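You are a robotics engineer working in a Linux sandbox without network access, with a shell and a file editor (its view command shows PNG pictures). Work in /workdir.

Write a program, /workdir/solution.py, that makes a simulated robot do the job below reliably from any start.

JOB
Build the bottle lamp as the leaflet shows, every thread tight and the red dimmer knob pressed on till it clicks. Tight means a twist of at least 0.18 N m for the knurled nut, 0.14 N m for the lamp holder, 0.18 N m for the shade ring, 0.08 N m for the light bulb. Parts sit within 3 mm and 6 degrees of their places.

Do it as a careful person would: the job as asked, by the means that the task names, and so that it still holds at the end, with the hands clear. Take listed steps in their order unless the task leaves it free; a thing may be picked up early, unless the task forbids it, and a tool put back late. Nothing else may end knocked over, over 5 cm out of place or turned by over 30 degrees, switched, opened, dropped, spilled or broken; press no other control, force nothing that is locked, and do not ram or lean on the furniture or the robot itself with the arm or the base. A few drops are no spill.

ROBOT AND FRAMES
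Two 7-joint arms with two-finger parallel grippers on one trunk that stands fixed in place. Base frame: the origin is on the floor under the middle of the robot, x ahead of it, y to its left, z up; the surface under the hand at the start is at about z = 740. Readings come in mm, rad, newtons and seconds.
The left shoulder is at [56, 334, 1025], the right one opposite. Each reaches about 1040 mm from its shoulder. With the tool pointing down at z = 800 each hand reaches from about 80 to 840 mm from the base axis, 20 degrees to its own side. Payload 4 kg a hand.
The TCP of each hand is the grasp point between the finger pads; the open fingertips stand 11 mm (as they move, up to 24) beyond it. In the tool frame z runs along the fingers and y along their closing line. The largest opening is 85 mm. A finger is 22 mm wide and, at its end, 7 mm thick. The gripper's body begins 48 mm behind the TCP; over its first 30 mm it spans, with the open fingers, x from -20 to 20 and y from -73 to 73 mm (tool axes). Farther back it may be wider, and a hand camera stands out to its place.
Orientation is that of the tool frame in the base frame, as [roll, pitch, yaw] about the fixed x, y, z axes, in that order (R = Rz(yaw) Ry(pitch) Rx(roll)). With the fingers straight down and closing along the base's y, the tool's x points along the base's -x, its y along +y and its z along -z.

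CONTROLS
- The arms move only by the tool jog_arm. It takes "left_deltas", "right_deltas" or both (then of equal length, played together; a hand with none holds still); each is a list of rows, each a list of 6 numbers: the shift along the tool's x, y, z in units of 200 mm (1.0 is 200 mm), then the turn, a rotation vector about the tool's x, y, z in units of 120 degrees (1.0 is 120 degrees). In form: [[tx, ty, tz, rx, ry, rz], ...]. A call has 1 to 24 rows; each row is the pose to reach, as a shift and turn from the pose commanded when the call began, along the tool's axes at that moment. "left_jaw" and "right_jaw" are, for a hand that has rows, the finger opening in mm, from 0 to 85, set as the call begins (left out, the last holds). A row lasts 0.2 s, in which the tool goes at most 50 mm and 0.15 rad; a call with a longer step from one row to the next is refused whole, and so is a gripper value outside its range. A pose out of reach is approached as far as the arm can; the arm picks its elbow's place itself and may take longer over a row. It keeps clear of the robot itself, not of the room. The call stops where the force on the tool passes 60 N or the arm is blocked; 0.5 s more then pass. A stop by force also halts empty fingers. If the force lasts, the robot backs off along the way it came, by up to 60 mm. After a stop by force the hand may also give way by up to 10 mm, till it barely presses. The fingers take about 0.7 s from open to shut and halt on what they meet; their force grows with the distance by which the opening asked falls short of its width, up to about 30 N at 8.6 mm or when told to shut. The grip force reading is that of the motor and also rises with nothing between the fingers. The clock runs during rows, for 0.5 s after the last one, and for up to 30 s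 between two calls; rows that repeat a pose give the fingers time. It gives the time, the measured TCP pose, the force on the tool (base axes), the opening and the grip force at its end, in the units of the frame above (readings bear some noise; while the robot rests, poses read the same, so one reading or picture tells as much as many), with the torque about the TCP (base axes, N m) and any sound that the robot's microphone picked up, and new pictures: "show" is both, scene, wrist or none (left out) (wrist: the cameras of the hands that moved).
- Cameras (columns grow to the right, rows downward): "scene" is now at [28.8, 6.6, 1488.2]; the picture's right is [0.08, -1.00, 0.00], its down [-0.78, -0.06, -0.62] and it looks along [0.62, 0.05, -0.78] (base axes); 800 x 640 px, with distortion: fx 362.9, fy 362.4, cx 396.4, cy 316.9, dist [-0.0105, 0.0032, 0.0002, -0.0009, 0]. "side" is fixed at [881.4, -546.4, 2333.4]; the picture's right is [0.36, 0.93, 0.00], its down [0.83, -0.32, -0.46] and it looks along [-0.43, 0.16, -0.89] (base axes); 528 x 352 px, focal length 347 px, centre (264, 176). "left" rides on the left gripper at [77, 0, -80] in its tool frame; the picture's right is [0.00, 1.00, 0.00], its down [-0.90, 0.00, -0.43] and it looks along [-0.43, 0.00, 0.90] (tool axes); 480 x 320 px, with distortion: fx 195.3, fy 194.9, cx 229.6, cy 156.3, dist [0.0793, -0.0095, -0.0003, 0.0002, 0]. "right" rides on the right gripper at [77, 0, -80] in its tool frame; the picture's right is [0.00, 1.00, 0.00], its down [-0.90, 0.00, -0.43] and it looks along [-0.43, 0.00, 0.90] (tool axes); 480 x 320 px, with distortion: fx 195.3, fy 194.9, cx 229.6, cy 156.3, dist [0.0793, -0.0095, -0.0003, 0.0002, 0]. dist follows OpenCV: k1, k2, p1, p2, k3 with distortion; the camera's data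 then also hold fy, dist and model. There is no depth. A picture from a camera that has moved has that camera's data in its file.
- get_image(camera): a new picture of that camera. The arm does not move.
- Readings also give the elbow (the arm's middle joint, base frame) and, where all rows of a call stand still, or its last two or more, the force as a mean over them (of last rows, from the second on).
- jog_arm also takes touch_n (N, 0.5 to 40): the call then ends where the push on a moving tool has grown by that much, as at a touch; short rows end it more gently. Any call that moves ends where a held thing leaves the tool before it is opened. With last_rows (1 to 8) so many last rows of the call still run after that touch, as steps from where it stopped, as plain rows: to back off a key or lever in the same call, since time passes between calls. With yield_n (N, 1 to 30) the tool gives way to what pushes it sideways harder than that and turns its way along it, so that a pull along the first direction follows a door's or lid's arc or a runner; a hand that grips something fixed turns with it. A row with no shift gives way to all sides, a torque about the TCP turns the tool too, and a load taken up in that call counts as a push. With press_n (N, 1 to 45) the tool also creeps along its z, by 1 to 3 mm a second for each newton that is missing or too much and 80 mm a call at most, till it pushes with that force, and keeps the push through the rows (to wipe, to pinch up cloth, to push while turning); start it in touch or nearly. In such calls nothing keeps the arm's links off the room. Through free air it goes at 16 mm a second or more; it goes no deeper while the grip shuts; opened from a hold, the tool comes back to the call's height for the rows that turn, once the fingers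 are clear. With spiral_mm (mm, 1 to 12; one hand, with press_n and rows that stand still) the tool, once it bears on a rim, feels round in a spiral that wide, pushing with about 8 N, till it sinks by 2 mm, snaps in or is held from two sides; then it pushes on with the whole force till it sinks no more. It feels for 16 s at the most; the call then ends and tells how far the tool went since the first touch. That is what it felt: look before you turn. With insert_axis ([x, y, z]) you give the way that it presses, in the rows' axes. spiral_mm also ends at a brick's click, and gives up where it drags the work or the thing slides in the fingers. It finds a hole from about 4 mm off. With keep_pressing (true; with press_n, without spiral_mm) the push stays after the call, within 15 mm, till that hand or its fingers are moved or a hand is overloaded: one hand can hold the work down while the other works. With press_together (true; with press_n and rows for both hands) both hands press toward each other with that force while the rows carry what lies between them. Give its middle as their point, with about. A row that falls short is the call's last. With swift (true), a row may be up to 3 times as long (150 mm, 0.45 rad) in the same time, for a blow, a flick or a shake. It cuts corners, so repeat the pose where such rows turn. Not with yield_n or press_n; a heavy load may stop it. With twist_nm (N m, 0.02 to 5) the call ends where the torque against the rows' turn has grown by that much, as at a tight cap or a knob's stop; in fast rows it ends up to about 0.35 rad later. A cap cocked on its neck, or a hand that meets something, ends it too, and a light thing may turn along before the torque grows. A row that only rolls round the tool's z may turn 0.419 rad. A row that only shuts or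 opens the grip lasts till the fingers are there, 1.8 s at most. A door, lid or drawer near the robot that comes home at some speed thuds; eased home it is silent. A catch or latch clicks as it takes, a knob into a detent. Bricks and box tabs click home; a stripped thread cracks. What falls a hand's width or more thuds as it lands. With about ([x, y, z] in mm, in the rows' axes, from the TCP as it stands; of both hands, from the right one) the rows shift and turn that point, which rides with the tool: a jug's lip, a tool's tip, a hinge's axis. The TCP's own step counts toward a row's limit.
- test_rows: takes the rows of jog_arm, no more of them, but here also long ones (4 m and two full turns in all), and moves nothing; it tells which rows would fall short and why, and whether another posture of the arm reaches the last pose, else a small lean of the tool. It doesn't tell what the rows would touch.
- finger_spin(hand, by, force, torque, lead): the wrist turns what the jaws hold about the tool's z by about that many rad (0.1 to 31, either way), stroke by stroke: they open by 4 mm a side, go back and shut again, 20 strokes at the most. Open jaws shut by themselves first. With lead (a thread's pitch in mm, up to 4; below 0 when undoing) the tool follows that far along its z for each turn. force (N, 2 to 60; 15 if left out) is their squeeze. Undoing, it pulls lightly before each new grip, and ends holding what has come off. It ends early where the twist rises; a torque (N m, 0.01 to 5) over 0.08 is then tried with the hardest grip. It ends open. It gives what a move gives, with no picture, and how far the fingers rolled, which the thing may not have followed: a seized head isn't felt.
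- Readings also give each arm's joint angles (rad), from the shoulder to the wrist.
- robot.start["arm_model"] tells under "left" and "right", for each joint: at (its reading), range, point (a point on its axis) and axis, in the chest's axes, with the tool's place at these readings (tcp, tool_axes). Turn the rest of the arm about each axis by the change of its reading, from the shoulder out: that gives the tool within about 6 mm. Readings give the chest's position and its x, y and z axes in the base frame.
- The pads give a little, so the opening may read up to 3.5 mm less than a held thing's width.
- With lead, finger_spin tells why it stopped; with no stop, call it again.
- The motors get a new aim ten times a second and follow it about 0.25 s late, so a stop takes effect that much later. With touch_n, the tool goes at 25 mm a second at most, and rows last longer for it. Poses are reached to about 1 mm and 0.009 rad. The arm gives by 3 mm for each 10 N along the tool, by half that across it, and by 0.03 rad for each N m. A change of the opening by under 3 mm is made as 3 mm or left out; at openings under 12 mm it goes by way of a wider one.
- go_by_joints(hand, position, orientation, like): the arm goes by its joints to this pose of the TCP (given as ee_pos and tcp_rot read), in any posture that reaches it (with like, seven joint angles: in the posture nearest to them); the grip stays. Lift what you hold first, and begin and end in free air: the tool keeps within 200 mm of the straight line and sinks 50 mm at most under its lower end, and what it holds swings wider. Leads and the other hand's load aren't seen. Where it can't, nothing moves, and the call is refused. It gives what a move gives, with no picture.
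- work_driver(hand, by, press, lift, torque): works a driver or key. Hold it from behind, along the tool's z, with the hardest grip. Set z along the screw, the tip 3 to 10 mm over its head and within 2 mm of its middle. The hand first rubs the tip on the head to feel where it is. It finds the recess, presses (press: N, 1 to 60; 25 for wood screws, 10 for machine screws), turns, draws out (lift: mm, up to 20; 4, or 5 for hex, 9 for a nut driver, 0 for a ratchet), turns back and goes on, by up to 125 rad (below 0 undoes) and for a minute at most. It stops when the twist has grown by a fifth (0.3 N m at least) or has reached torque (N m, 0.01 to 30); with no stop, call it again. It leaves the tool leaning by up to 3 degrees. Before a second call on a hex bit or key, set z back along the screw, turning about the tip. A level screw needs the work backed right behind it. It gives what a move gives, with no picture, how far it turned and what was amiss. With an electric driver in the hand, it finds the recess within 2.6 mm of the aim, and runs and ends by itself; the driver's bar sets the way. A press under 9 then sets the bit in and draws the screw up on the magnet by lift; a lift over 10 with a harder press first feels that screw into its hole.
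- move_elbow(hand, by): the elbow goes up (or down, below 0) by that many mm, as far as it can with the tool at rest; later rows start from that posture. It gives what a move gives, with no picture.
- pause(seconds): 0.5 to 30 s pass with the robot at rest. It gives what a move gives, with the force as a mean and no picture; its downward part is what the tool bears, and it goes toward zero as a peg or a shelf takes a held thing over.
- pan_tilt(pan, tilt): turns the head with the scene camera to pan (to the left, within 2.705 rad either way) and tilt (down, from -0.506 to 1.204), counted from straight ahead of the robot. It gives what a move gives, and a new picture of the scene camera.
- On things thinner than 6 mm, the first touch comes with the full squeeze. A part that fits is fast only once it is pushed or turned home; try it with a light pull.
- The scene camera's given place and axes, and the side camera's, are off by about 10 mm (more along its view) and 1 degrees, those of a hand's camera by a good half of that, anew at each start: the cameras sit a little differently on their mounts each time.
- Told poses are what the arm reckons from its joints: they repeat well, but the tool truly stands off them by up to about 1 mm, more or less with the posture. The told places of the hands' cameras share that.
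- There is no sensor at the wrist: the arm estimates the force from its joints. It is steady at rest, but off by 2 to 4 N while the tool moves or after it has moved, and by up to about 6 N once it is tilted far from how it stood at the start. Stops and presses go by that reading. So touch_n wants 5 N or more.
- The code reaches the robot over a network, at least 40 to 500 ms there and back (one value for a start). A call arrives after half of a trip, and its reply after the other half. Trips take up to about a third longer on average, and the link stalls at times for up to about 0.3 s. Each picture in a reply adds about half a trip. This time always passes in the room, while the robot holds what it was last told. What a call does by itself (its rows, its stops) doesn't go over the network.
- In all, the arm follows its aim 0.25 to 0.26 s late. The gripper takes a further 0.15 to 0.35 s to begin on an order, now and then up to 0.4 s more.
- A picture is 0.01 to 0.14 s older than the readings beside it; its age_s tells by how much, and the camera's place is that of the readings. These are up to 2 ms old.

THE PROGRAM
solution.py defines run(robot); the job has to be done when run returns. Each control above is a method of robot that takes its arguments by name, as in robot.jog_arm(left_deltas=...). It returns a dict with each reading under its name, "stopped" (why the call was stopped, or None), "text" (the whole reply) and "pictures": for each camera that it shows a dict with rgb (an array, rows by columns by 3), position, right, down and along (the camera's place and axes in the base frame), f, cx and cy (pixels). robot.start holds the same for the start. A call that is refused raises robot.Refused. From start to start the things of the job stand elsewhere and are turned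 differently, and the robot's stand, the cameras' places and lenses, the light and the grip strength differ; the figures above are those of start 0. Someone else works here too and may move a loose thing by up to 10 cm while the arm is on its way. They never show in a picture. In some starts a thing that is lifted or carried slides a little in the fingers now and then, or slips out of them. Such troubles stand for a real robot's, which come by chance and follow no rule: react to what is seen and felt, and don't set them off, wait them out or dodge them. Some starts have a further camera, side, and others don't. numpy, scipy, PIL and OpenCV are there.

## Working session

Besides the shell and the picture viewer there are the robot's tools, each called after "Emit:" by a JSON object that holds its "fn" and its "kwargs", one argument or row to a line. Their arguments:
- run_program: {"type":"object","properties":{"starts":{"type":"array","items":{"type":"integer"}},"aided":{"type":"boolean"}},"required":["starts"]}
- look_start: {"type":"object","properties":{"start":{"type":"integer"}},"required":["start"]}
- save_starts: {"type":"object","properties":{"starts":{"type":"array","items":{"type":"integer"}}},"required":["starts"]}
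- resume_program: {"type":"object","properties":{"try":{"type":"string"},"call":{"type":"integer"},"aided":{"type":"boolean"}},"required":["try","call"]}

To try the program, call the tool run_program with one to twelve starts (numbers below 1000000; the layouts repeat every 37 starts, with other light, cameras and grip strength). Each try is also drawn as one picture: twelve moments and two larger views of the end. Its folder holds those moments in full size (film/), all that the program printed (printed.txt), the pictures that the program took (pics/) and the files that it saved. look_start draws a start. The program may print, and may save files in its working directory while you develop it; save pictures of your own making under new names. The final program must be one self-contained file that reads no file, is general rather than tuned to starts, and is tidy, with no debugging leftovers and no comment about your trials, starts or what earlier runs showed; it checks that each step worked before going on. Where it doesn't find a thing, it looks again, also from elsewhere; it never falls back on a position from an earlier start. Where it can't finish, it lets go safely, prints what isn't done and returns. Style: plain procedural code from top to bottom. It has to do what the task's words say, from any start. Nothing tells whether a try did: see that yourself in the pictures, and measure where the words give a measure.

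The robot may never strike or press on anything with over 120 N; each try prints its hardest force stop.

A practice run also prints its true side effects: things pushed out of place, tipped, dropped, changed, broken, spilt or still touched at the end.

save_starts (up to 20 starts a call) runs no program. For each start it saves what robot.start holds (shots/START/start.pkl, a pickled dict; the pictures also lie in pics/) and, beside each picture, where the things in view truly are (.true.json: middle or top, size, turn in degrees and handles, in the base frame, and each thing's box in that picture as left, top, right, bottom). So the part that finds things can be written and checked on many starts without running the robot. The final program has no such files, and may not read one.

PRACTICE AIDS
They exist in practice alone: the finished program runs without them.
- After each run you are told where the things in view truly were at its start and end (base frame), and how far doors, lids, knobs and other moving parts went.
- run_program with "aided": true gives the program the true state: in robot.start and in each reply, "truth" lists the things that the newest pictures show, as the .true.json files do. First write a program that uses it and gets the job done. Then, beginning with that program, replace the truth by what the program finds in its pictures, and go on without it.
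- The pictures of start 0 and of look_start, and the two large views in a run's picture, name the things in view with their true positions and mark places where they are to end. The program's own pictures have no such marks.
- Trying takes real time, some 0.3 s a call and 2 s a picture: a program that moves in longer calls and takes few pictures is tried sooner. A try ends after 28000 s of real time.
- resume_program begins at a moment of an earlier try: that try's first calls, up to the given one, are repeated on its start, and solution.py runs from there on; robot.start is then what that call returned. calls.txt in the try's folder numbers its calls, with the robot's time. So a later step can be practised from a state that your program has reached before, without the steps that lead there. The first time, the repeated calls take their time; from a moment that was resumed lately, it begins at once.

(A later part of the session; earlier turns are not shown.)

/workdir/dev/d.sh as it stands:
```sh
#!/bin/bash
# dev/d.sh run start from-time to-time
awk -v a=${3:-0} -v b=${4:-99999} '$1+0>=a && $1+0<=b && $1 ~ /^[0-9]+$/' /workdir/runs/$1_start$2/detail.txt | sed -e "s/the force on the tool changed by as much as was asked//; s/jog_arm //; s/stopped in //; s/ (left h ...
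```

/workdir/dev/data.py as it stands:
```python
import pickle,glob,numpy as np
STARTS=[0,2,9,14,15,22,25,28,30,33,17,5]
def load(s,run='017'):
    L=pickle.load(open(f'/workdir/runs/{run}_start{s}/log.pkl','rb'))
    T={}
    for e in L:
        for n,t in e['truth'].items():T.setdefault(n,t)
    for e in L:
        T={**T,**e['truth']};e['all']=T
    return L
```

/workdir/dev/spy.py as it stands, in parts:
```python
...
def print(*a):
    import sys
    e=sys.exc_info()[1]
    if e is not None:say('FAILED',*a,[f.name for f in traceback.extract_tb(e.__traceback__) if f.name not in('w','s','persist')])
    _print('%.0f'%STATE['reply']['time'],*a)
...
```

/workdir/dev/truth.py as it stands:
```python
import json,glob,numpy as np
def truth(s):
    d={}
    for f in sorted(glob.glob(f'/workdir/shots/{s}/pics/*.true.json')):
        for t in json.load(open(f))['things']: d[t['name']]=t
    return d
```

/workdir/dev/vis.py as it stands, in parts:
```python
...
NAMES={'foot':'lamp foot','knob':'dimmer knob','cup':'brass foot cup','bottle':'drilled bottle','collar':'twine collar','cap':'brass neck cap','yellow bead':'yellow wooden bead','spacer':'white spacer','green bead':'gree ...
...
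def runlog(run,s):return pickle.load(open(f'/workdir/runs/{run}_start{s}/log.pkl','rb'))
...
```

```bash
cd /workdir && cat dev/vis.py; cat tmp/replay.py; cat src/d_vision.py
```

```text
import sys,time;sys.path.insert(0,'/workdir/dev')
import glob
for f in sorted(glob.glob('/workdir/src/[a-z]_*.py')):exec(compile(open(f).read(),f,'exec'))
from data import *;from mont import mont
np.set_printoptions(precision=2,suppress=True,linewidth=190)
NAMES={'foot':'lamp foot','knob':'dimmer knob','cup':'brass foot cup','bottle':'drilled bottle','collar':'twine collar','cap':'brass neck cap','yellow bead':'yellow wooden bead','spacer':'white spacer','green bead':'green wooden bead','nut':'knurled nut','holder':'lamp holder','carrier':'shade carrier','ring':'shade ring','bulb':'light bulb','shade':'lamp shade'}
SHORT={v:k for k,v in NAMES.items()}
def zero():STATE['mounts']={c:np.zeros(6) for c in('left','right','scene','side')}
zero();STATE['wood']={}
def V(e):return make_view(e['pic'],e['cam'],e['pose'],e['w'])
def tc(e,n):
    t=e['all'][NAMES[n]];c=np.array(t['centre'],float)
    if t['tilt']==0 and t['foot_top_z'][0]==749:c[2]=749+SHAPES[n][:,1].max()
    return c,t['tilt']
def crop(view,pts,lists,size=200,pad=8):
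    px=project(view,pts);lo=px.min(0)-pad;hi=px.max(0)+pad;c=(lo+hi)/2;s=size/(hi-lo).max()
    M=np.array([[s,0,size/2-s*c[0]],[0,s,size/2-s*c[1]]])
    im=cv2.warpAffine(view['rgb'][:,:,::-1].astype(np.uint8),M,(size,size),flags=cv2.INTER_CUBIC)
    for q,col in lists:
        for u in q@M[:,:2].T+M[:,2]:cv2.circle(im,(int(u[0]*16),int(u[1]*16)),14,col,-1,cv2.LINE_AA,4)
    return im
import os
if os.path.exists('/workdir/tmp/refcal_tool.pkl'):REF=pickle.load(open('/workdir/tmp/refcal_tool.pkl','rb'))
def useref(s):
    for h in HANDS:STATE['mounts'][h]=REF[s,h][:6].copy()
def overlay(v,sec,c,ax,size=200,edges=True):
    p,o,b=outline(v,sec,c,ax)
    if len(p)<3:return np.zeros((size,size,3),np.uint8)
    return crop(v,p,[(project(v,p),(0,0,255))],size)
RUNCAL=pickle.load(open('/workdir/tmp/runcal.pkl','rb'))
def usecal(s):
    STATE['mounts']=dict(RUNCAL[s][0]);STATE['board']=RUNCAL[s][1];STATE['wood']=RUNCAL[s][2] if len(RUNCAL[s])>2 else {}
def fresh(s=0):
    st=pickle.load(open(f'/workdir/shots/{s%37}/start.pkl','rb'))
    STATE.update({"reply":st,"arms": {hand: arm_model(st, hand) for hand in HANDS},"aim": {}, "parked": dict.fromkeys(HANDS, False), "held": {}, "clicked": False,
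                  "pictures": {}, "parts": {}, "built": [], "fallen": set(), "lost at": {},
                  "surveyed": True, "lamp unsure": False, "setbacks": 0, "random": np.random.default_rng(1)})
def perr(n,pl,T):
    t=T.get(NAMES[n])
    if t is None:return '?'
    c=np.array(t['centre'],float)
    if n=='carrier':c[2]-=2.2
    tilt=angle_between(pl['axis'],UP)
    dt=min(tilt,180-tilt)-min(t['tilt'],180-t['tilt']) if n in SYMMETRIC else tilt-t['tilt']
    d=pl['centre']-c
    return ' !%s %.0f'%(d.round(1),dt) if np.hypot(*d[:2])>2 or abs(d[2])>2.5 or abs(dt)>4 else ''
def runlog(run,s):return pickle.load(open(f'/workdir/runs/{run}_start{s}/log.pkl','rb'))
def adopt(e,s=0):
    import copy
    fresh(s);STATE.update({k:copy.deepcopy(v) for k,v in e['state'].items() if v is not None});return V(e)
def true_place(e,n):
    t=e['all'][NAMES[n]];c=np.array(t['centre'],float)
    if n=='carrier':c[2]-=2.2
    return c,t['tilt']
exec(open('/workdir/dev/vis.py').read())
# replay.py what run:start ...   (what: inspect, lamp, hold, track)
what=sys.argv[1].split(',');only=os.environ.get('ONLY')
def D(n,p,e):
    t=e['all'][NAMES[n]];c=true_place(e,n)[0];tilt=angle_between(p['axis'],UP)
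    dt=min(tilt,180-tilt)-min(t['tilt'],180-t['tilt']) if n in SYMMETRIC else tilt-t['tilt']
    return p['centre']-c,dt
def F(d,dt):return '%5.1f %5.1f %5.1f t%3.0f%s'%(*d,dt,' !!' if np.hypot(*d[:2])>2.2 or abs(d[2])>2.5 or abs(dt)>5 else '')
for a in sys.argv[2:]:
    run,s=a.split(':');s=int(s);L=runlog(run,s)
    for k,e in enumerate(L):
        n=e['step'];ctx=e['ctx']
        if n not in LOOKS or (only and n not in only.split(',')):continue
        v=adopt(e,s);look_at=lambda *a,**k:v;pose=lambda h:v['tool'];tag='%d#%d %-11s'%(s,k,n)
        try:
            if 'inspect' in what and ctx[-2:]==['inspect','look_at'] and n in STATE['parts']:
                ok=inspect(n);p=STATE['parts'].get(n);print(tag,'inspect',p and '%.2f %.2f %s'%(p.get('score',0),p.get('edges',0),F(*D(n,p,e))))
            if 'track' in what and ctx[-1:]==['pick']:
                ok=track(n,[V(L[k-1]),v]);p=STATE['parts'][n];r=rated([v],n,p['centre'],p['axis'],blocking([v],p['centre'],2*size_of(n),part_posts([n])));print(tag,'track',ok,'%.2f %.2f %s'%(r['score'],r['edges'],F(*D(n,p,e))))
            if 'lamp' in what and ctx[-2:]==['see_on_lamp','look_at']:
                _r=rated;got=[]
                def rated(*a):got.append(_r(*a));return got[-1]
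                try:r=see_on_lamp(n)
                finally:rated=_r
                print(tag,'on lamp',None if r is None else round(r,1),'true %.0f'%(e['all'][NAMES[n]]['foot_top_z'][0]-STEPS[n][0]),' / '.join('%.2f %.2f %s'%(p['score'],p['edges'],F(*D(n,p,e))) for p in got[:1 if np.allclose(got[0]['centre'],got[1]['centre'],atol=1) else 2]),'foot',D('foot',STATE['parts']['foot'],e)[0][:2].round(1))
            if 'hold' in what and ctx[-1:]==['line_up']:
                h=STATE['held'][v['hand']]
                if 'stood' not in h:
                    j=max(j for j in range(k) if L[j]['ctx'][-1:]==['pick']);h['stood']=abs((L[j]['pose'][1].T@UP)@h['axis'])>0.9999
                    if L[k-1]['ctx'][-1:]!=['pick']:continue
                g=held_place(v['hand']);_r=refine;got=[]
                def refine(*a,**k):got.append(_r(*a,**k));return got[-1]
                try:p=see_hold(v)
                finally:refine=_r
                print(tag,'hold prior',F(*D(n,g,e)),'| fit',F(*D(n,p,e)),'| %.2f alt %.2f'%(got[-1][2],max(x[2] for x in got[:-1])))
        except StepFailed as x:print(tag,x)


# ---------------------------------------------------------------- cameras

CAMERA_PLACE = np.array([77.0, 0.0, -80.0])
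CAMERA_AXES = Rotation.from_euler("YZ", [-25.5, 90], degrees=True).as_matrix()


def make_view(picture, hand, tool, width):
    return {"hand": hand, "rgb": picture["rgb"].astype(np.float32), "tool": tool, "width": width,
            "focal": np.array([picture["f"], picture.get("fy", picture["f"])], float),
            "middle": np.array([picture["cx"], picture["cy"]], float),
            "dist": np.array(picture.get("dist", np.zeros(5)), float),
            "told": (tool[0] + tool[1] @ CAMERA_PLACE, tool[1] @ CAMERA_AXES)}


def eye_of(view, mount=None):
    """Place and axes of the camera, corrected by the error of its mount (shift, rotation vector)."""
    mount = STATE["mounts"][view["hand"]] if mount is None else mount
    position, axes = view["told"]
    return position + axes @ mount[:3], axes @ Rotation.from_rotvec(np.radians(mount[3:])).as_matrix()


def project(view, points, eye=None):
    position, axes = eye or eye_of(view)
    local = (np.asarray(points, float) - position) @ axes
    flat = np.clip(local[..., :2] / np.maximum(local[..., 2:], 1e-3), -1.9, 1.9)
    x, y, (k1, k2, p1, p2, k3) = flat[..., 0], flat[..., 1], view["dist"]
    r2 = np.minimum(x * x + y * y, 3.0)
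    scale = 1 + r2 * (k1 + r2 * (k2 + r2 * k3))
    bent = np.stack([x * scale + 2 * p1 * x * y + p2 * (r2 + 2 * x * x), y * scale + p1 * (r2 + 2 * y * y) + 2 * p2 * x * y], -1)
    return bent * view["focal"] + view["middle"]


def sample(image, pixels):
    pixels = np.asarray(pixels, np.float32)
    if pixels.size == 0:
        return np.zeros(pixels.shape[:-1] + image.shape[2:], np.float32)
    rows = pixels.reshape(-1, pixels.shape[-2], 2)
    values = cv2.remap(image, rows[..., 0], rows[..., 1], cv2.INTER_LINEAR, borderMode=cv2.BORDER_REPLICATE)
    return values.reshape(pixels.shape[:-1] + image.shape[2:])


def open_sight(view):
    """Mask of the picture: 1 where the hand itself is not in the way."""
    half, tip = view["width"] / 2, fingertip(view["width"])
    pieces = [[(11.5, half - 0.3, tip + 0.5), (11.5, half + 8, tip), (11.5, half - 0.3, tip - 40), (11.5, half + 8, tip - 40)],
              [(9, half + 7, tip - 7), (9, half + 14, tip - 9), (12, half + 17, tip - 40), (12, half, tip - 40)],
              [(15, half + 1, tip - 38), (15, half + 30, tip - 39), (16, half / 2 + 52, tip - 66), (20, 66, -75), (20, 12, -70), (18, 9, -56)],
              [(16, 0, -47), (16, 30, -47), (20, 0, -75), (20, 30, -75)], [(34, 0, -66), (30, 30, -66), (0, 0, -66)]]
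    mask = np.ones(view["rgb"].shape[:2], np.float32)
    for piece in pieces:
        for side in (-1, 1):
            corners = np.vstack([np.array(piece) * [x, side, 1] for x in (-1, 1)])
            pixels = project(view, view["tool"][0] + corners @ view["tool"][1].T)
            cv2.fillConvexPoly(mask, cv2.convexHull((pixels * 8).astype(np.int32)), 0, shift=3)
    mask[[0, 1, -2, -1]] = mask[:, [0, 1, -2, -1]] = 0
    return mask


def hidden(eye, points, posts):
    """Which points the posts hide from the eye."""
    posts = np.asarray(posts).reshape(-1, 5)
    rays = eye - points
    offsets = posts[:, :2] - points[..., None, :2]
    ends = np.sort((posts[:, 3:] - points[..., None, 2:]) / (rays[..., None, 2:] + 1e-9), -1)
    nearest = (offsets * rays[..., None, :2]).sum(-1) / ((rays[..., :2] ** 2).sum(-1, keepdims=True) + 1e-9)
    nearest = np.clip(nearest, np.maximum(ends[..., 0], 0), np.minimum(ends[..., 1], 1))
    gaps = np.linalg.norm(offsets - nearest[..., None] * rays[..., None, :2], axis=-1)
    return ((gaps < posts[:, 2]) & (ends[..., 1] > 0) & (ends[..., 0] < 1)).any(-1)


def in_sight(view, points, blockers=()):
    """Which points lie in the picture and are hidden neither by the hand nor by these posts."""
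    if "open" not in view:
        view["open"] = open_sight(view)
    seen = sample(view["open"], project(view, points)) > 0.5
    return seen & ~hidden(eye_of(view)[0], points, blockers) if len(blockers) else seen


def blocking(views, centre, radius, posts):
    """Those of the posts that stand near a line of sight to a ball."""
    posts = np.asarray(posts).reshape(-1, 5)
    grown = posts + radius * np.array([0, 0, 1, -1, 1])
    eyes = np.array([eye_of(view)[0] for view in views])
    return posts[[hidden(eyes, centre[None], post).any() for post in grown]]


def material_map(view, material):
    """For each pixel, how well its colour suits the material, from 0 to 1."""
    if material not in view:
        red, green, blue = np.log(cv2.GaussianBlur(view["rgb"], (0, 0), 0.6) / STATE["wood"][view["hand"]] + 0.06).transpose(2, 0, 1)
        features = ((red - green, 0.04), (blue - green, 0.07), (red - green + 0.45 * (blue - green), 0.03), (green, 0.2))
        view[material] = np.max([np.prod([np.clip(np.minimum(value - low, high - value) / soft + 0.5, 0, 1)
                                          for (value, soft), low, high in zip(features, box[::2], box[1::2])], axis=0)
                                 for box in MATERIALS[material]], axis=0).astype(np.float32)
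    return view[material]


# ---------------------------------------------------------------- outlines

def crossings(section, points, rays):
    """Distances along the rays at which they cross the surface of a turned shape (nan for none)."""
    start, step, normal = section[:, :2], section[:, 2:4], section[:, 4:6]
    rise = (normal * start).sum(1) - normal[:, 1] * points[:, 2:]
    climb = -normal[:, 1] * rays[:, 2:]
    flat = normal[:, 0] ** 2
    a = climb ** 2 - flat * (rays[:, :2] ** 2).sum(1)[:, None]
    b = rise * climb - flat * (points[:, :2] * rays[:, :2]).sum(1)[:, None]
    c = rise ** 2 - flat * (points[:, :2] ** 2).sum(1)[:, None]
    square = b * b - a * c
    root = np.sqrt(np.where(square > -1e-6, np.maximum(square, 0), np.nan))
    far = (-b + np.array([-1, 1])[:, None, None] * root) / np.where(np.abs(a) < 1e-9, 1e-9, a)
    hits = points[:, None] + far[..., None] * rays[:, None]
    offset = np.stack([np.hypot(hits[..., 0], hits[..., 1]), hits[..., 2]], -1) - start
    share = (offset * step).sum(-1) / (step ** 2).sum(1)
    real = (share >= 0) & (share <= 1) & (np.abs((offset * normal).sum(-1)) < 0.05) & (start[:, 0] + start[:, 0] + step[:, 0] > 0)
    return np.where(real, far, np.nan).transpose(1, 0, 2).reshape(len(points), -1)


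def outline(view, section, centre, axis, blockers=(), spacing=2.0):
    """Visible edges of a turned shape: points, their outward directions, and which have the background behind them."""
    eye = eye_of(view)[0]
    across = np.cross(axis, eye - centre + 1e-6)
    frame = np.array([np.cross(unit(across), axis), unit(across), axis])
    eye = frame @ (eye - centre)
    gap = spacing * np.linalg.norm(eye) / view["focal"][0]
    rows = []
    for corner, step, normal, before in section.reshape(-1, 4, 2):
        radius, height = corner
        if radius > 0:
            convex = before[0] * normal[1] - before[1] * normal[0] > 0
            angles = np.linspace(-np.pi, np.pi, int(np.clip(2 * np.pi * radius / gap, 16, 140)), endpoint=False)
            toward = np.stack([eye[0] * np.cos(angles) - radius, np.full(len(angles), eye[2] - height)], 1)
            faces = (toward @ before > 0).astype(int) + (toward @ normal > 0)
            edge = ((faces == 1) & convex) | ((faces == 2) & (before @ normal < 0.5))
            rows += [(angle, radius, height, *unit(before + normal), 1) for angle in angles[edge]]
        cosine = (normal @ [radius, height - eye[2]]) / max(normal[0] * eye[0], 1e-9)
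        if normal[0] > 0.01 and abs(cosine) < 1:
            count = int(np.clip(np.linalg.norm(step) / gap * np.sqrt(1 - cosine ** 2) * eye[0] / np.linalg.norm(eye), 1, 40))
            rows += [(side * np.arccos(cosine), *(corner + (i + 0.5) / count * step), *normal, 0)
                     for i in range(count) for side in (-1, 1)]
    angle, radius, height, out, up, rim = np.array(rows).T
    radial = np.stack([np.cos(angle), np.sin(angle), 0 * angle], 1)
    points = radial * radius[:, None] + UP * height[:, None]
    outward = radial * out[:, None] + UP * up[:, None]
    rays = unit(eye - points)
    far = crossings(section, points + 0.2 * outward, rays)
    square = unit(np.cross(np.cross(UP, radial), rays))
    outward = np.where(rim[:, None] > 0, square * np.where((square * outward).sum(1) < 0, -1, 1)[:, None], outward)
    points, outward = centre + points @ frame, outward @ frame
    keep = ~(far > 0).any(1) & in_sight(view, points, blockers)
    return points[keep], outward[keep], ~(far < 0).any(1)[keep]


def surface(view, section, centre, axis, blockers=()):
    """Visible points on the faces of a turned shape, and the share of its picture that each stands for."""
    frame = frame_along(axis).T
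    eye = frame @ (eye_of(view)[0] - centre)
    gap = max(3.0, np.abs(section[:, :2]).max() / 7)
    rows = []
    for start, step, normal, _ in section.reshape(-1, 4, 2):
        length = np.linalg.norm(step)
        count = int(np.ceil(length / gap))
        for radius, height in start + step * (np.arange(count)[:, None] + 0.5) / count:
            rows += [(angle, radius, height, *normal, radius * length / count)
                     for angle in (np.arange(14) + len(rows) % 3 / 3) * np.pi / 7]
    angle, radius, height, out, up, area = np.array(rows).T
    radial = np.stack([np.cos(angle), np.sin(angle), 0 * angle], 1)
    points, normals = radial * radius[:, None] + UP * height[:, None], radial * out[:, None] + UP * up[:, None]
    facing = (normals * unit(eye - points)).sum(1)
    front = (facing > 0.2) & (area > 0)
    points, normals, area = points[front], normals[front], (area * facing ** 2)[front]
    keep = ~(crossings(section, points + 0.2 * normals, unit(eye - points)) > 0).any(1)
    points, area = centre + points[keep] @ frame, area[keep] / area[keep].sum()
    keep = in_sight(view, points, blockers)
    return points[keep], area[keep]


def in_picture(view, points, outward):
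    """Pixels of edge points and the directions across their edges."""
    eye = eye_of(view)
    pixels = project(view, points, eye)
    along = unit(project(view, points + 0.5 * np.cross(outward, unit(eye[0] - points)), eye) - pixels)
    return pixels, np.stack([along[:, 1], -along[:, 0]], 1)


def contrast(inner, outer):
    """How different two colours are, with a change of hue counting for more than a change of light."""
    change = (inner - outer) / (0.5 * (inner + outer).mean(-1, keepdims=True) + 25)
    hue = inner / (inner.mean(-1, keepdims=True) + 15) - outer / (outer.mean(-1, keepdims=True) + 15)
    return np.sqrt(0.2 * (change ** 2).sum(-1) + (hue ** 2).sum(-1))


def trace(view, points, outward, reach):
    """Looks across an expected outline for the real one: its pixels, their directions and weights."""
    pixels, normals = in_picture(view, points, outward)
    if len(points) == 0:
        return pixels, normals, np.zeros(0)
    offsets = np.arange(-reach - 2.25, reach + 2.3, 0.25)
    lines = pixels[:, None] + offsets[:, None] * normals[:, None]
    aside = 0.7 * normals[:, None, ::-1] * [-1, 1]
    colours = (sample(view["rgb"], lines - aside) + sample(view["rgb"], lines) + sample(view["rgb"], lines + aside)) / 3
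    strength, offsets = contrast(colours[:, :-6], colours[:, 6:]), offsets[3:-3]
    peaks = (strength[:, 4:-4] >= strength[:, 3:-5]) & (strength[:, 4:-4] > strength[:, 5:-3])
    liked = np.sqrt(strength[:, 4:-4]) * peaks * np.exp(-0.5 * (offsets[4:-4] / reach) ** 2)
    best, rows = liked.argmax(1) + 4, np.arange(len(points))
    window = best[:, None] + np.arange(-4, 5)
    changes = (colours[:, :-6] - colours[:, 6:])[rows[:, None], window]
    slopes = (changes * unit(changes[:, 4:5])).sum(-1)
    slopes = np.maximum(slopes - 0.8 * slopes.max(1, keepdims=True), 0) + 1e-9
    found = (slopes * offsets[window]).sum(1) / slopes.sum(1)
    return pixels + found[:, None] * normals, normals, np.clip(strength[rows, best] / 0.15, 0, 1) * (liked.max(1) > 0)


def edge_votes(view, outlines, normals):
    """For each outline, given in pixels, how much of it lies on edges of the picture."""
    strength = contrast(sample(view["rgb"], outlines - 0.8 * normals), sample(view["rgb"], outlines + 0.8 * normals))
    return np.tanh(strength / 0.3).mean(1)


def disc(radius, step):
    ticks = np.arange(-int(radius / step), int(radius / step) + 1) * step
    grid = np.stack(np.meshgrid(ticks, ticks), -1).reshape(-1, 2)
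    return grid[np.hypot(grid[:, 0], grid[:, 1]) <= radius]


def slide(view, section, centre, axis, radius, blockers=()):
    """Moves a shape on the level, by up to radius, to where its outline lies best on the picture's edges; gives how well, and where."""
    points, outward, _ = outline(view, section, centre, axis, blockers, 3.0)
    if len(points) < 15:
        return 0.0, centre
    moves = np.pad(disc(radius, radius / 12), ((0, 0), (0, 1)))
    votes = edge_votes(view, project(view, points + moves[:, None]), in_picture(view, points, outward)[1])
    return votes.max() * len(points) ** 0.25, centre + moves[votes.argmax()]


def misfit(view, points, found, eye=None):
    pixels, normals, weights = found
    return ((project(view, points, eye) - pixels) * normals).sum(1) * weights


def refine(views, section, centre, axis, slack, lean=(0, 0), reaches=(2.0, 1.25), blockers=(), frame=None):
    """Fits a shape to the edges in the views.

    slack tells how far it may be from the guess along the frame's axes, lean how far it may tilt from
    the frame's z and how far it may swing round it.
    """
    guess = (np.asarray(centre, float), np.asarray(axis, float))
    frame = np.eye(3) if frame is None else frame
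    pivot = unit(np.cross(frame[:, 2], guess[1]) + 1e-6 * frame[:, 0])
    sideways = np.array([pivot, np.cross(guess[1], pivot)]).T
    scale = np.r_[slack, np.radians(lean)]

    def moved(change):
        change = change * scale
        return guess[0] + frame @ change[:3], Rotation.from_rotvec(sideways @ change[3:]).as_matrix()

    change, support = np.zeros(5), 0.0
    for reach in reaches:
        centre, turn = moved(change)
        traced = []
        for view in views:
            points, outward, _ = outline(view, section, centre, turn @ guess[1], blockers)
            if len(points) > 5:
                traced.append((view, (points - centre) @ turn, trace(view, points, outward, reach), eye_of(view)))
        if not traced:
            return guess[0], guess[1], 0.0

        def errors(change):
            centre, turn = moved(change)
            return np.concatenate([misfit(view, centre + local @ turn.T, found, eye) for view, local, found, eye in traced] + [0.7 * change])

        fit = least_squares(errors, change, loss="cauchy", f_scale=0.3 * reach, max_nfev=12)
        change = fit.x
        weights = np.concatenate([found[2] for _, _, found, _ in traced])
        support = float(np.sum(weights * (np.abs(fit.fun[:-5]) < 0.8 * weights))) / max(len(weights), 35)
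    centre, turn = moved(change)
    return centre, turn @ guess[1], support
```

```bash
cd /workdir && export OMP_NUM_THREADS=1 OPENBLAS_NUM_THREADS=1; cat dev/mont.py; cat > tmp/show.py <<'EOF'
exec(open('/workdir/dev/vis.py').read())
# show.py run:start k k k ...
run,s=sys.argv[1].split(':');s=int(s);L=runlog(run,s)
ims=[]
for k in map(int,sys.argv[2:]):
    im=np.ascontiguousarray(L[k]['pic']['rgb'][:,:,::-1].astype(np.uint8));cv2.putText(im,str(k),(4,16),0,0.6,(0,0,255),2);ims.append(im)
while len(ims)%3:ims.append(0*ims[0])
cv2.imwrite('/workdir/tmp/o.png',np.vstack([np.hstack(ims[i:i+3]) for i in range(0,len(ims),3)]))
EOF
python3 tmp/show.py 020:15 69 70 71 79 81 82
```

```text
import sys,cv2,numpy as np
def mont(ims,cols,out,scale=1.0,labels=None):
    ims=[cv2.resize(i,None,fx=scale,fy=scale,interpolation=cv2.INTER_CUBIC if scale>1 else cv2.INTER_AREA) for i in ims]
    h=max(i.shape[0] for i in ims);w=max(i.shape[1] for i in ims)
    rows=(len(ims)+cols-1)//cols
    M=np.zeros((rows*h,cols*w,3),np.uint8)
    for k,i in enumerate(ims):
        r,c=divmod(k,cols);M[r*h:r*h+i.shape[0],c*w:c*w+i.shape[1]]=i
        if labels: cv2.putText(M,str(labels[k]),(c*w+3,r*h+14),cv2.FONT_HERSHEY_SIMPLEX,0.5,(0,255,255),1,cv2.LINE_AA)
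    cv2.imwrite(out,M)
if __name__=='__main__':
    out,cols,scale=sys.argv[1],int(sys.argv[2]),float(sys.argv[3])
    mont([cv2.imread(f) for f in sys.argv[4:]],cols,out,scale,[f[-22:] for f in sys.argv[4:]])
```

View /workdir/tmp/o.png

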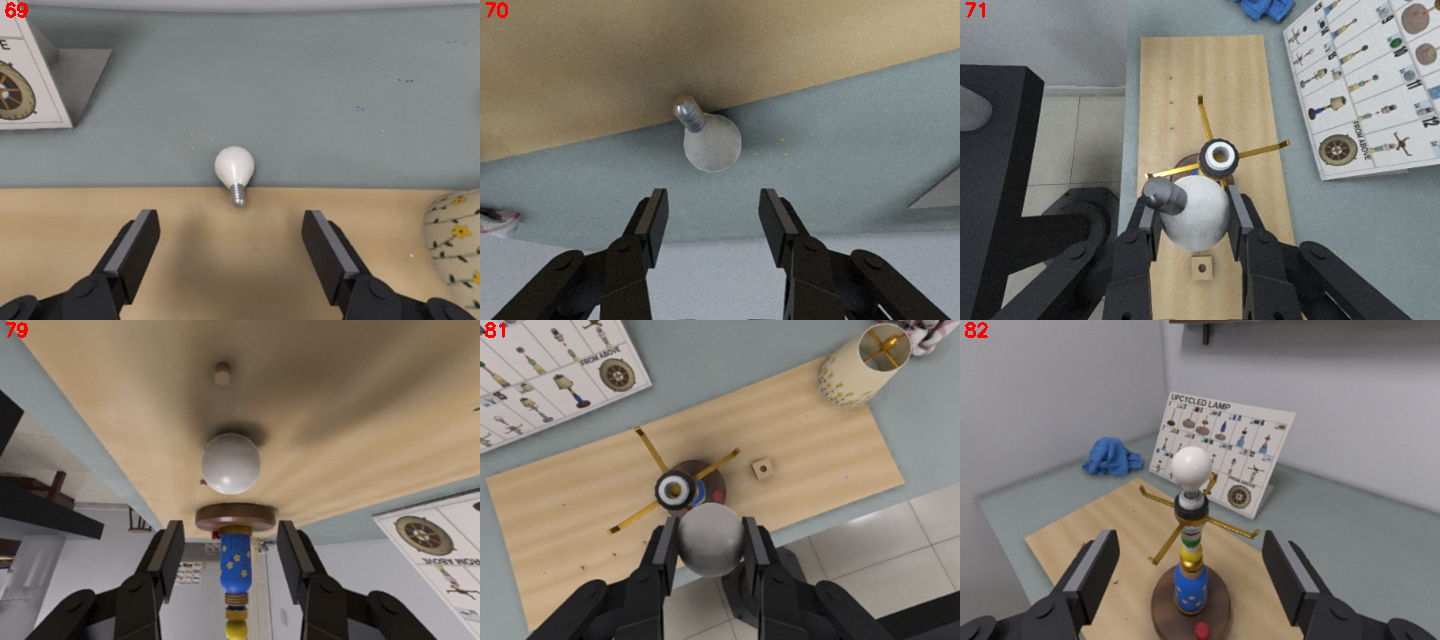

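```bash
cd /workdir && dev/d.sh 020 17 1170 1330 | head -60; echo; dev/d.sh 020 28 850 960 | head -50
```

```text
 1171 look #67 l [671. -61. 825.] [-164. -12. -0.] 
 1171 track True bulb score 0.71 err [-1. -0.7 0.5] tilt 60(59) 
 1179 grip True w 41.2 
 1188 look #68 l [ 441. -61. 1092.] [-115. 50. 0.] 
 1188 see_hold bulb moved [-1.4 -0.1 -1.1] 8.5 deg err [1.3 1.9 1.3] tilt 8(2) !! | prior err [0.5 0.3 1.6] tilt 0(2)
 1188 see_lamp err [ 0.5 -0.6 0.5] tilt 0(0) 
 1191 look #69 l [ 448. -48. 1120.] [-115. 59. 0.] 
 1191 see_hold bulb moved [-0.5 0. -0.4] 3.7 deg err [ 1.2 3.3 -0.2] tilt 4(10) !! | prior err [1.1 2.8 0. ] tilt 0(10) SLID
 1191 see_lamp err [ 0.6 -0.2 0.5] tilt 0(0) 
 1194 touch row 5 [465.3, -20.8, 1076.2] F [-3.0, -3.4, -1.8] w 41.2
 1196 touch row 2 [465.3, -20.7, 1076.2] F [-3.2, -3.8, -1.3] w 41.2
 1198 {'press_n': 8.0, 'spiral_mm': 4.0} row 4sank [' [-4.7, -10.9, -24.4]'] [460.1, -31.7, 1051.6] F [-4.4, -6.2, -0.3] w 41.2
 1210 lower_part True underside 1008.2 
 1210 {} ['heard: thud'] [460.5, -31.2, 1060.6] F [-1.2, -4.9, -3.5] w 52.8
 1215 look #70 l [ 478. 73. 1071.] [-100. 80. 0.] 
 1215 see_lamp err [ 0.8 -0.3 0.5] tilt 0(0) 
 1215 see_on_lamp rise None bulb none true [719.0, 794.0] 
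 1215 FAILED bulb: it does not sit right on the lamp ['fit_part']
 1217 look #71 l [ 478. 72. 1071.] [-100. 80. 0.] 
 1217 see_lamp err [ 0.7 -0.1 0.5] tilt 0(0) 
 1217 see_on_lamp rise None bulb none true [719.0, 794.0] 
 1221 look #72 l [508. 52. 920.] [-120. 45. -0.] 
 1230 look #73 l [328. 102. 865.] [ 40. -10. 0.] 
 1230 inspect bulb score 0.24 err [-454.7 213.7 0.9] tilt 71(72) !! 
 1230 hunt bulb 
 1230 plan_grasp plan_placing right merit 0.0 phi 70 tool [-44. -1. -0.] jaw 58 
 1239 look #74 r [301. 62. 817.] [-44. -1. 0.] 
 1239 track False bulb score 0.24 err [-454.7 213.7 0.9] tilt 71(72) !! 
 1239 FAILED bulb: it is no longer where it was ['fit_part', 'put_on', 'fetch', 'pick']
 1242 look #75 r [297. 39. 864.] [-80. -10. 0.] 
 1242 inspect bulb none 
 1245 look #76 r [302. 56. 947.] [-60. 10. 0.] 
 1249 look #77 r [296. 11. 863.] [-100. -10. -0.] 
 1249 inspect bulb none 
 1251 look #78 r [310. -78. 865.] [-80. -10. 0.] 
 1251 inspect bulb none 
 1260 look #79 r [400. 87. 945.] [120. 10. 0.] 
 1264 look #80 r [299. 70. 864.] [100. -10. -0.] 
 1264 inspect bulb score 0.20 err [-453. 175.9 0.9] tilt 71(72) !! 
 1264 hunt bulb 
 1264 plan_grasp plan_placing left merit 4.8 phi 60 tool [-120. -11. -0.] jaw 58 
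 1275 look #81 l [286. 20. 819.] [-120. -11. 0.] 
 1275 track False bulb score 0.20 err [-453. 175.9 0.9] tilt 71(72) !! 
 1275 FAILED bulb: it is no longer where it was ['fit_part', 'put_on', 'fetch', 'pick']
 1282 look #82 l [320. 56. 864.] [ 40. -10. 0.] 
 1282 inspect bulb score 0.22 err [-464.3 180.2 0.9] tilt 71(72) !! 
 1282 plan_grasp plan_placing right merit 7.4 phi 70 tool [180. -1. -0.] jaw 58 
 1296 look #83 r [270. 38. 818.] [180. -1. -0.] 
 1296 track False bulb score 0.22 err [-464.3 180.2 0.9] tilt 71(72) !! 
 1296 FAILED bulb: it is no longer where it was ['fit_part', 'put_on', 'fetch', 'pick']
 1299 look #84 r [266. 67. 864.] [120. -10. 0.] 
 1299 inspect bulb none 
 1306 look #85 r [299. 31. 946.] [-20. 10. 0.] 
 1311 look #86 r [321. -87. 864.] [-60. -10. 0.] 
 1311 inspect bulb none 
 1315 look #87 r [320. 154. 864.] [-60. -10. 0.] 
 1315 inspect bulb none 
 1319 look #88 r [360. 87. 939.] [-20. 30. -0.] 
 1323 look #89 r [332. 152. 864.] [ 20. -10. -0.] 
 1323 inspect bulb none 

 852 look #57 r [ 389. -150. 877.] [-40. -10. 0.] 
 852 inspect holder none 
 858 look #58 r [ 411. -326. 946.] [100. 10. -0.] 
 862 look #59 r [ 320. -516. 861.] [ 40. -10. -0.] 
 862 inspect holder none 
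 865 look #60 r [ 331. -514. 866.] [ -0. -10. -0.] 
 865 inspect holder none 
 871 look #61 r [418. -2. 947.] [-80. 10. 0.] 
 875 look #62 r [331. 40. 860.] [-20. -10. -0.] 
 875 inspect holder score 0.20 err [ -82.4 -244.9 747. ] tilt 0(104) !! 
 875 hunt holder (10.8s)
 875 plan_grasp plan_placing right merit -2.3 phi 30 tool [140. 30. 0.] jaw 44 
 884 look #63 r [292. 44. 828.] [140. 30. -0.] 
 884 track False holder score 0.20 err [ -82.4 -244.9 747. ] tilt 0(104) !! 
 884 FAILED holder: it is no longer where it was ['fit_part', 'put_on', 'fetch', 'pick']
 887 look #64 r [283. 75. 867.] [100. -10. 0.] 
 887 inspect holder none 
 890 look #65 r [273. 59. 946.] [140. 10. 0.] 
 892 look #66 r [398. 16. 946.] [-180. 10. -0.] 
 896 look #67 r [402. 200. 945.] [160. 10. 0.] 
 902 look #68 r [ 431. -163. 947.] [-0. 10. 0.] 
 906 look #69 r [332. -58. 859.] [-40. -10. 0.] 
 906 inspect holder score 0.23 err [ -73.1 -329.4 740.4] tilt 103(104) !! 
 906 hunt holder 
 906 plan_grasp plan_placing left merit -6.4 phi 60 tool [ 21. -43. 0.] jaw 44 
 914 look #70 l [320. -28. 817.] [ 21. -43. 0.] 
 914 track False holder score 0.23 err [ -73.1 -329.4 740.4] tilt 103(104) !! 
 914 FAILED holder: it is no longer where it was ['fit_part', 'put_on', 'fetch', 'pick']
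 918 look #71 l [292. -10. 860.] [100. -10. 0.] 
 918 inspect holder none 
 923 look #72 l [313. -44. 946.] [-20. 10. 0.] 
 927 look #73 l [308. 121. 859.] [-80. -10. -0.] 
 927 inspect holder none 
 932 look #74 l [ 325. -203. 862.] [ 40. -10. 0.] 
 932 inspect holder none 
 937 look #75 l [418. -2. 945.] [-80. 10. 0.] 
 941 look #76 l [320. 19. 861.] [-60. -10. 0.] 
 941 inspect holder none 
 948 look #77 l [ 342. -128. 876.] [180. -10. -0.] 
 948 inspect holder none 
 952 look #78 l [ 418. -182. 946.] [-80. 10. -0.] 
 959 look #79 l [ 347. -274. 820.] [-120. 60. -0.] 
 959 inspect holder none 
```

```bash
cd /workdir && export OMP_NUM_THREADS=1 OPENBLAS_NUM_THREADS=1; dev/d.sh 020 28 0 850 | grep -n -i 'holder\|thud' | head -40; grep -n 'holder' runs/020_start28/detail.txt | head -3; python3 tmp/show.py 020:17 67 68 69 73 80 82
```

```text
71: 273 touch row 7 ['heard: thud, thud'] [593.3, -55.8, 899.6] F [-2.4, -3.4, -1.6] w 25.9
185: 815 STEP holder
187: 821 inspect holder none 
190: 831 inspect holder none 
192: 834 inspect holder none 
18:            holder score 0.65 err [0.2 1.2 0.5] tilt 123(122)
200:   815 STEP holder
202:   821  inspect holder none 
```

View /workdir/tmp/o.png

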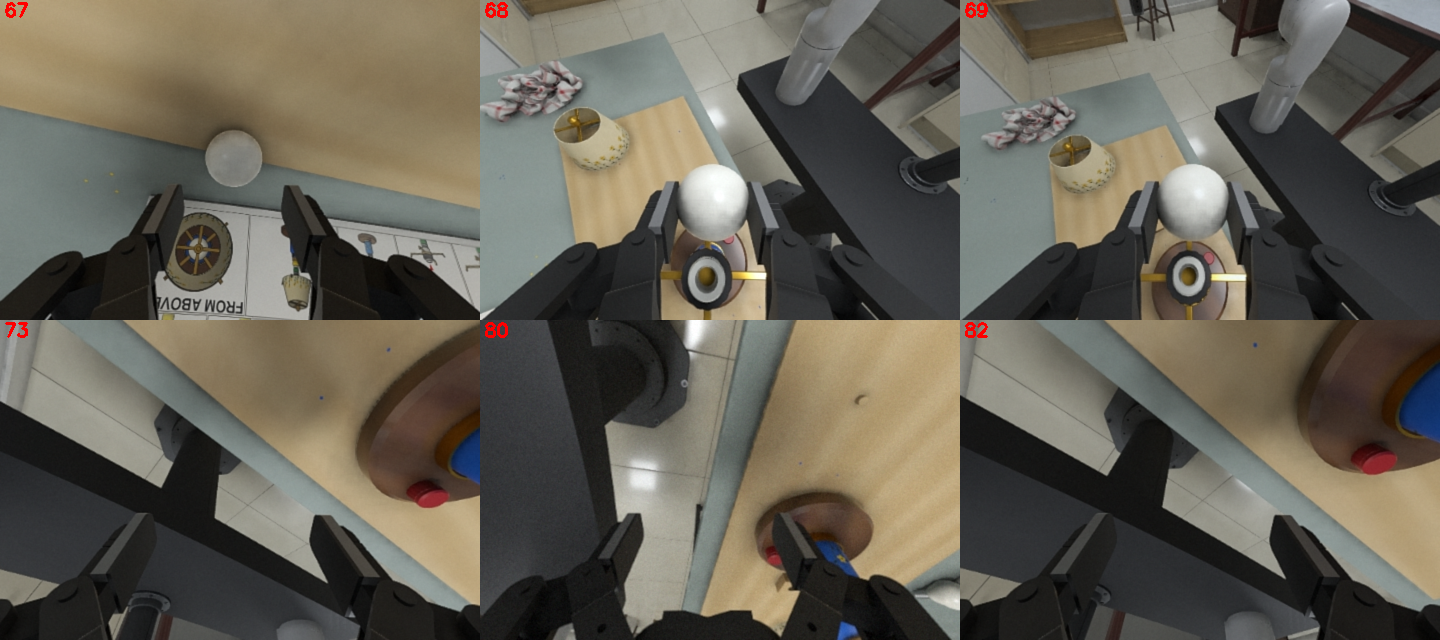

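```bash
cd /workdir && export OMP_NUM_THREADS=1 OPENBLAS_NUM_THREADS=1; dev/d.sh 020 28 215 280; cat > tmp/tr.py <<'EOF'
exec(open('/workdir/dev/vis.py').read())
run,s=sys.argv[1].split(':');L=runlog(run,int(s));n=NAMES[sys.argv[2]];last=None
for k,e in enumerate(L):
    t=e['all'].get(n)
    if t and (t['centre'],t['tilt'])!=last:print(k,round(e['time']),t.get('time'),t['centre'],t['tilt'],t['yaw']);last=(t['centre'],t['tilt'])
print(L[-1]['state']['board'],L[-1]['state']['leaflet'])
EOF
python3 tmp/tr.py 020:28 holder; ls runs/020_start28 runs/020_start28/film; cat runs/020_start28/printed.txt | tail -30 | cut -c1-300
```

```text
 222 touch row 20 [596.8, -64.5, 798.3] F [-3.6, -1.5, -0.3] w 58.3
 227 lower_part True underside 777.2 
 237 look #19 r [ 588. -120. 935.] [-100. -10. -0.] 
 237 see_lamp err [ 0.2 -0.7 0.5] tilt 0(0) 
 237 see_on_lamp rise 1.5 cup err [-0.8 -1.7 0.4] tilt 0(0) true [777.0, 790.0] 
 237 STEP bottle
 244 look #20 r [504. 181. 915.] [-0. 60. -0.] 
 244 inspect bottle score 0.71 err [0.9 0.1 0. ] tilt 0(0) 
 244 plan_grasp plan_placing right merit -4.0 phi 30 tool [20. 30. 0.] jaw 42 
 247 look #21 r [613. 180. 905.] [20. 30. 0.] 
 247 track True bottle score 0.73 err [-1.2 0.6 0. ] tilt 0(0) 
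 254 grip True w 25.9 
 258 look #22 r [ 542. 35. 1110.] [-18. 30. -1.] 
 258 see_hold bottle moved [0.6 0. 0.4] 0.0 deg err [-0.6 -0.4 -0.9] tilt 1(1) | prior err [-1.2 -0.1 -0.8] tilt 1(1)
 258 see_lamp err [0.9 0.4 0.5] tilt 0(0) 
 261 touch row 21 [593.8, -56.1, 1013.6] F [-2.2, -2.1, -2.8] w 25.9
 266 touch row 7 [593.6, -56.1, 988.3] F [-4.3, -1.9, -2.7] w 25.9
 268 touch row 8 [593.1, -55.9, 957.4] F [-2.0, -3.3, -3.4] w 25.9
 270 touch row 8 [593.3, -55.7, 930.8] F [-2.4, -2.2, -3.4] w 25.9
 273 touch row 7 ['heard: thud, thud'] [593.3, -55.8, 899.6] F [-2.4, -3.4, -1.6] w 25.9
 275 lower_part True underside 781.9 
0 18 None [340.0, -248.0, 765.0] 122 -171.0
15 180 None [340.0, -247.0, 765.0] 122 -172.0
23 287 None [370.0, 292.0, 19.0] 104 -27.0
{'centre': array([525.13, -75.01]), 'axes': array([[ 1.  ,  0.01],
       [-0.01,  1.  ]])} {'centre': array([778.16, 121.11]), 'axes': array([[ 0.97,  0.23],
       [-0.23,  0.97]])}
runs/020_start28:
calls.txt
detail.txt
film
film.png
log.pkl
pics
printed.txt
solution.py

runs/020_start28/film:
00_0s.png
01_29s.png
02_89s.png
03_121s.png
04_162s.png
05_213s.png
06_306s.png
07_391s.png
08_495s.png
09_616s.png
10_923s.png
11_1059s.png
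884 holder: it is no longer where it was
914 holder: it is no longer where it was
1025 holder: there is no way to pick it up
1028 holder: there is no way to pick it up
1038 holder: there is no way to pick it up
1040 holder: there is no way to pick it up
1043 holder: there is no way to pick it up
1053 holder: there is no way to pick it up
1059 Not done: holder, carrier, ring, bulb, shade
1059 robot time 1059, cpu 99
```

```bash
cd /workdir && export OMP_NUM_THREADS=1 OPENBLAS_NUM_THREADS=1; python3 dev/mont.py tmp/o.png 2 1.0 runs/020_start28/film/0[3456]*.png; dev/d.sh 020 28 100 215 | cut -c1-120
```

```text
 103 look #11 r [ 582. -201. 805.] [-40. 30. 0.] 
 103 track True knob score 0.80 err [-0.2 1.1 0. ] tilt 0(0) 
 108 grip True w 20.9 
 118 look #12 r [666. -82. 827.] [116. 30. 0.] 
 118 see_hold knob moved [-0.2 0.1 -0.2] 0.0 deg err [-0.1 -0.1 0.3] tilt 0(0) | prior err [-0.3 0.1 0.3] tilt 0(0)
 118 see_lamp err [-0.1 -0.1 0.5] tilt 0(0) 
 118 find_shaft True 51.9 at 7 5.0 
 121 touch row 5 [650.7, -55.9, 805.2] F [-0.7, -0.5, 1.0] w 20.9
 123 lower_part True underside 778.8 
 138 look #13 r [528. -7. 834.] [-20. 80. 0.] 
 138 see_lamp err [ 0.2 -0.1 0.5] tilt 0(0) 
 138 see_on_lamp rise 0.0 knob err [-0.3 1.1 -1. ] tilt 0(0) true [779.0, 794.0] 
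 155 look #14 r [647. -50. 843.] [-45. -15. 0.] 
 155 see_lamp err [ 1.1 -0.3 0.5] tilt 0(0) 
 159 touch row 5 [648.7, -50.0, 820.1] F [-1.7, -1.6, 1.6] w 0.0
 161 {'press_n': 24.0} [649.0, -49.3, 819.0] F [-6.6, -5.6, 21.6] w 0.0
 162 {'press_n': 35.0} ['heard: snap'] [649.2, -49.1, 818.0] F [-9.0, -7.9, 33.7] w 0.0
 166 press_knob True 
 180 look #15 r [528. -8. 834.] [-20. 80. 0.] 
 180 see_lamp err [ 0.5 -0.3 0.5] tilt 0(0) 
 180 see_on_lamp rise 0.0 knob err [-0. 0.9 0. ] tilt 0(0) true [777.0, 793.0] 
 180 STEP cup
 192 look #16 r [521. 56. 857.] [-100. -10. -0.] 
 192 inspect cup score 0.71 err [0. 0.4 0.4] tilt 0(0) 
 192 plan_grasp plan_placing right merit -14.4 phi 50 tool [-20. 50. -0.] jaw 75 
 198 look #17 r [518. 88. 800.] [-20. 50. 0.] 
 198 track True cup score 0.79 err [-0.2 0.2 0.4] tilt 0(0) 
 204 grip True w 58.3 
 213 look #18 r [ 575. -26. 1042.] [77. 50. 0.] 
 213 see_hold cup moved [0.2 0.1 0.1] 0.0 deg err [-0. 0.4 -0.4] tilt 0(1) | prior err [-0.2 0.2 -0.4] tilt 0(1)
 213 see_lamp err [0.2 0.6 0.5] tilt 0(0) 
```

View /workdir/tmp/o.png

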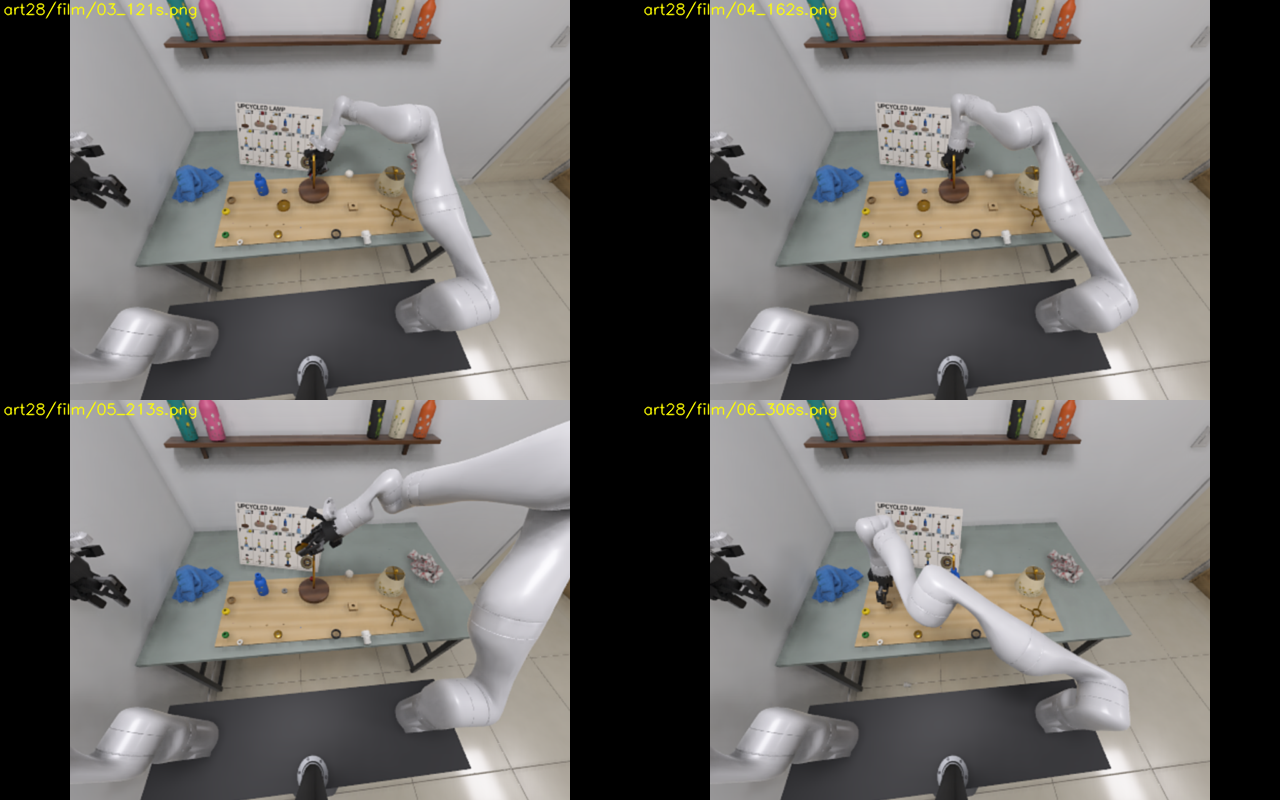

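```bash
cd /workdir && export OMP_NUM_THREADS=1 OPENBLAS_NUM_THREADS=1; cat dev/data.py; cat tmp/plan.py; ls tmp | tr '\n' ' '
```

```text
import pickle,glob,numpy as np
STARTS=[0,2,9,14,15,22,25,28,30,33,17,5]
def load(s,run='017'):
    L=pickle.load(open(f'/workdir/runs/{run}_start{s}/log.pkl','rb'))
    T={}
    for e in L:
        for n,t in e['truth'].items():T.setdefault(n,t)
    for e in L:
        T={**T,**e['truth']};e['all']=T
    return L
exec(open('/workdir/dev/vis.py').read())
from truth import truth
def tool_angles(rot):
    a,r,p=Rotation.from_matrix(rot@np.diag([1.,-1,-1])).as_euler('ZXY',degrees=True);return np.array([a,-p,r]).round()
def world(s):
    fresh(s);T=truth(s);b=T['lamp project board'];set_frame('board',*b['centre'][:2],b['yaw']+90)
    set_frame('leaflet',b['centre'][0]+250,b['centre'][1]+150,0)
    if os.path.exists('/workdir/tmp/parts%d.pkl'%s):STATE['leaflet']=pickle.load(open('/workdir/tmp/parts%d.pkl'%s,'rb'))[1]
    rng=np.random.default_rng(s)
    for n in LOOKS:
        t=T.get(NAMES[n])
        if t is None:print('missing',n);continue
        c=np.array(t['centre'],float)
        if t['tilt']==0:
            c=settled(n,c,UP)[0];STATE['parts'][n]=upright(c,t['yaw'])
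        else:STATE['parts'][n]=lying(c,leaning(rng.uniform(0,360),t['tilt']))
    STATE['shaft']=52*level(T['lamp foot']['yaw']-90)
    return T
if __name__=='__main__':
  for s in map(int,sys.argv[1:]):
    world(s);line=[];t0=time.time()
    if not handy(STATE['parts']['foot']['centre']):
        g=plan_grasp('foot',plan_setting)
        m,p,r=plan_setting(g['hand'],'foot',g['hold']);c=carried(g['hold'],r,p)
        line.append('FOOT %s %.0f %s %s->%s %s'%(g['hand'][0],g['merit'],tool_angles(g['rot']),STATE['parts']['foot']['centre'][:2],c['centre'].round(),handy(c['centre'])))
        note_place('foot',upright(c['centre']))
    for n in STEPS:
        t1=time.time();g=plan_grasp(n,plan_placing)
        if g is None:line.append(n+' NONE')
        else:
            line.append('%s %s %.0f φ%.0f'%(n[:4],g['hand'][0],g['merit'],np.degrees(np.arctan2(g['hold']['axis'][0],-g['hold']['axis'][2])))+(' %.0fs'%(time.time()-t1) if time.time()-t1>4 else ''))
        STATE['parts'][n]=seat_of(n);STATE['built'].append(n)
    print(s,'%.0fs'%(time.time()-t0),' | '.join(line),flush=True)
a.png b.png cal0.py cal1.pkl cal1.py cal2.py cal3.py col.pkl col.py det.py e1.py e2.py e3.py e4.py e5.py e6.py e7.py f.py f2.py lay.py leaf.py loops_override.py o.png o1 o1.txt o2 o2.txt ov.py parts0.pkl parts14.pkl parts15.pkl parts17.pkl parts2.pkl parts22.pkl parts25.pkl parts28.pkl parts30.pkl parts33.pkl parts5.pkl parts9.pkl plan.py prof.py refcal.pkl refcal2.pkl refcal_cam.pkl refcal_tool.pkl replay.py runcal.pkl runcal.py show.py t.py t1.py t2.py tr.py tune.py 
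```

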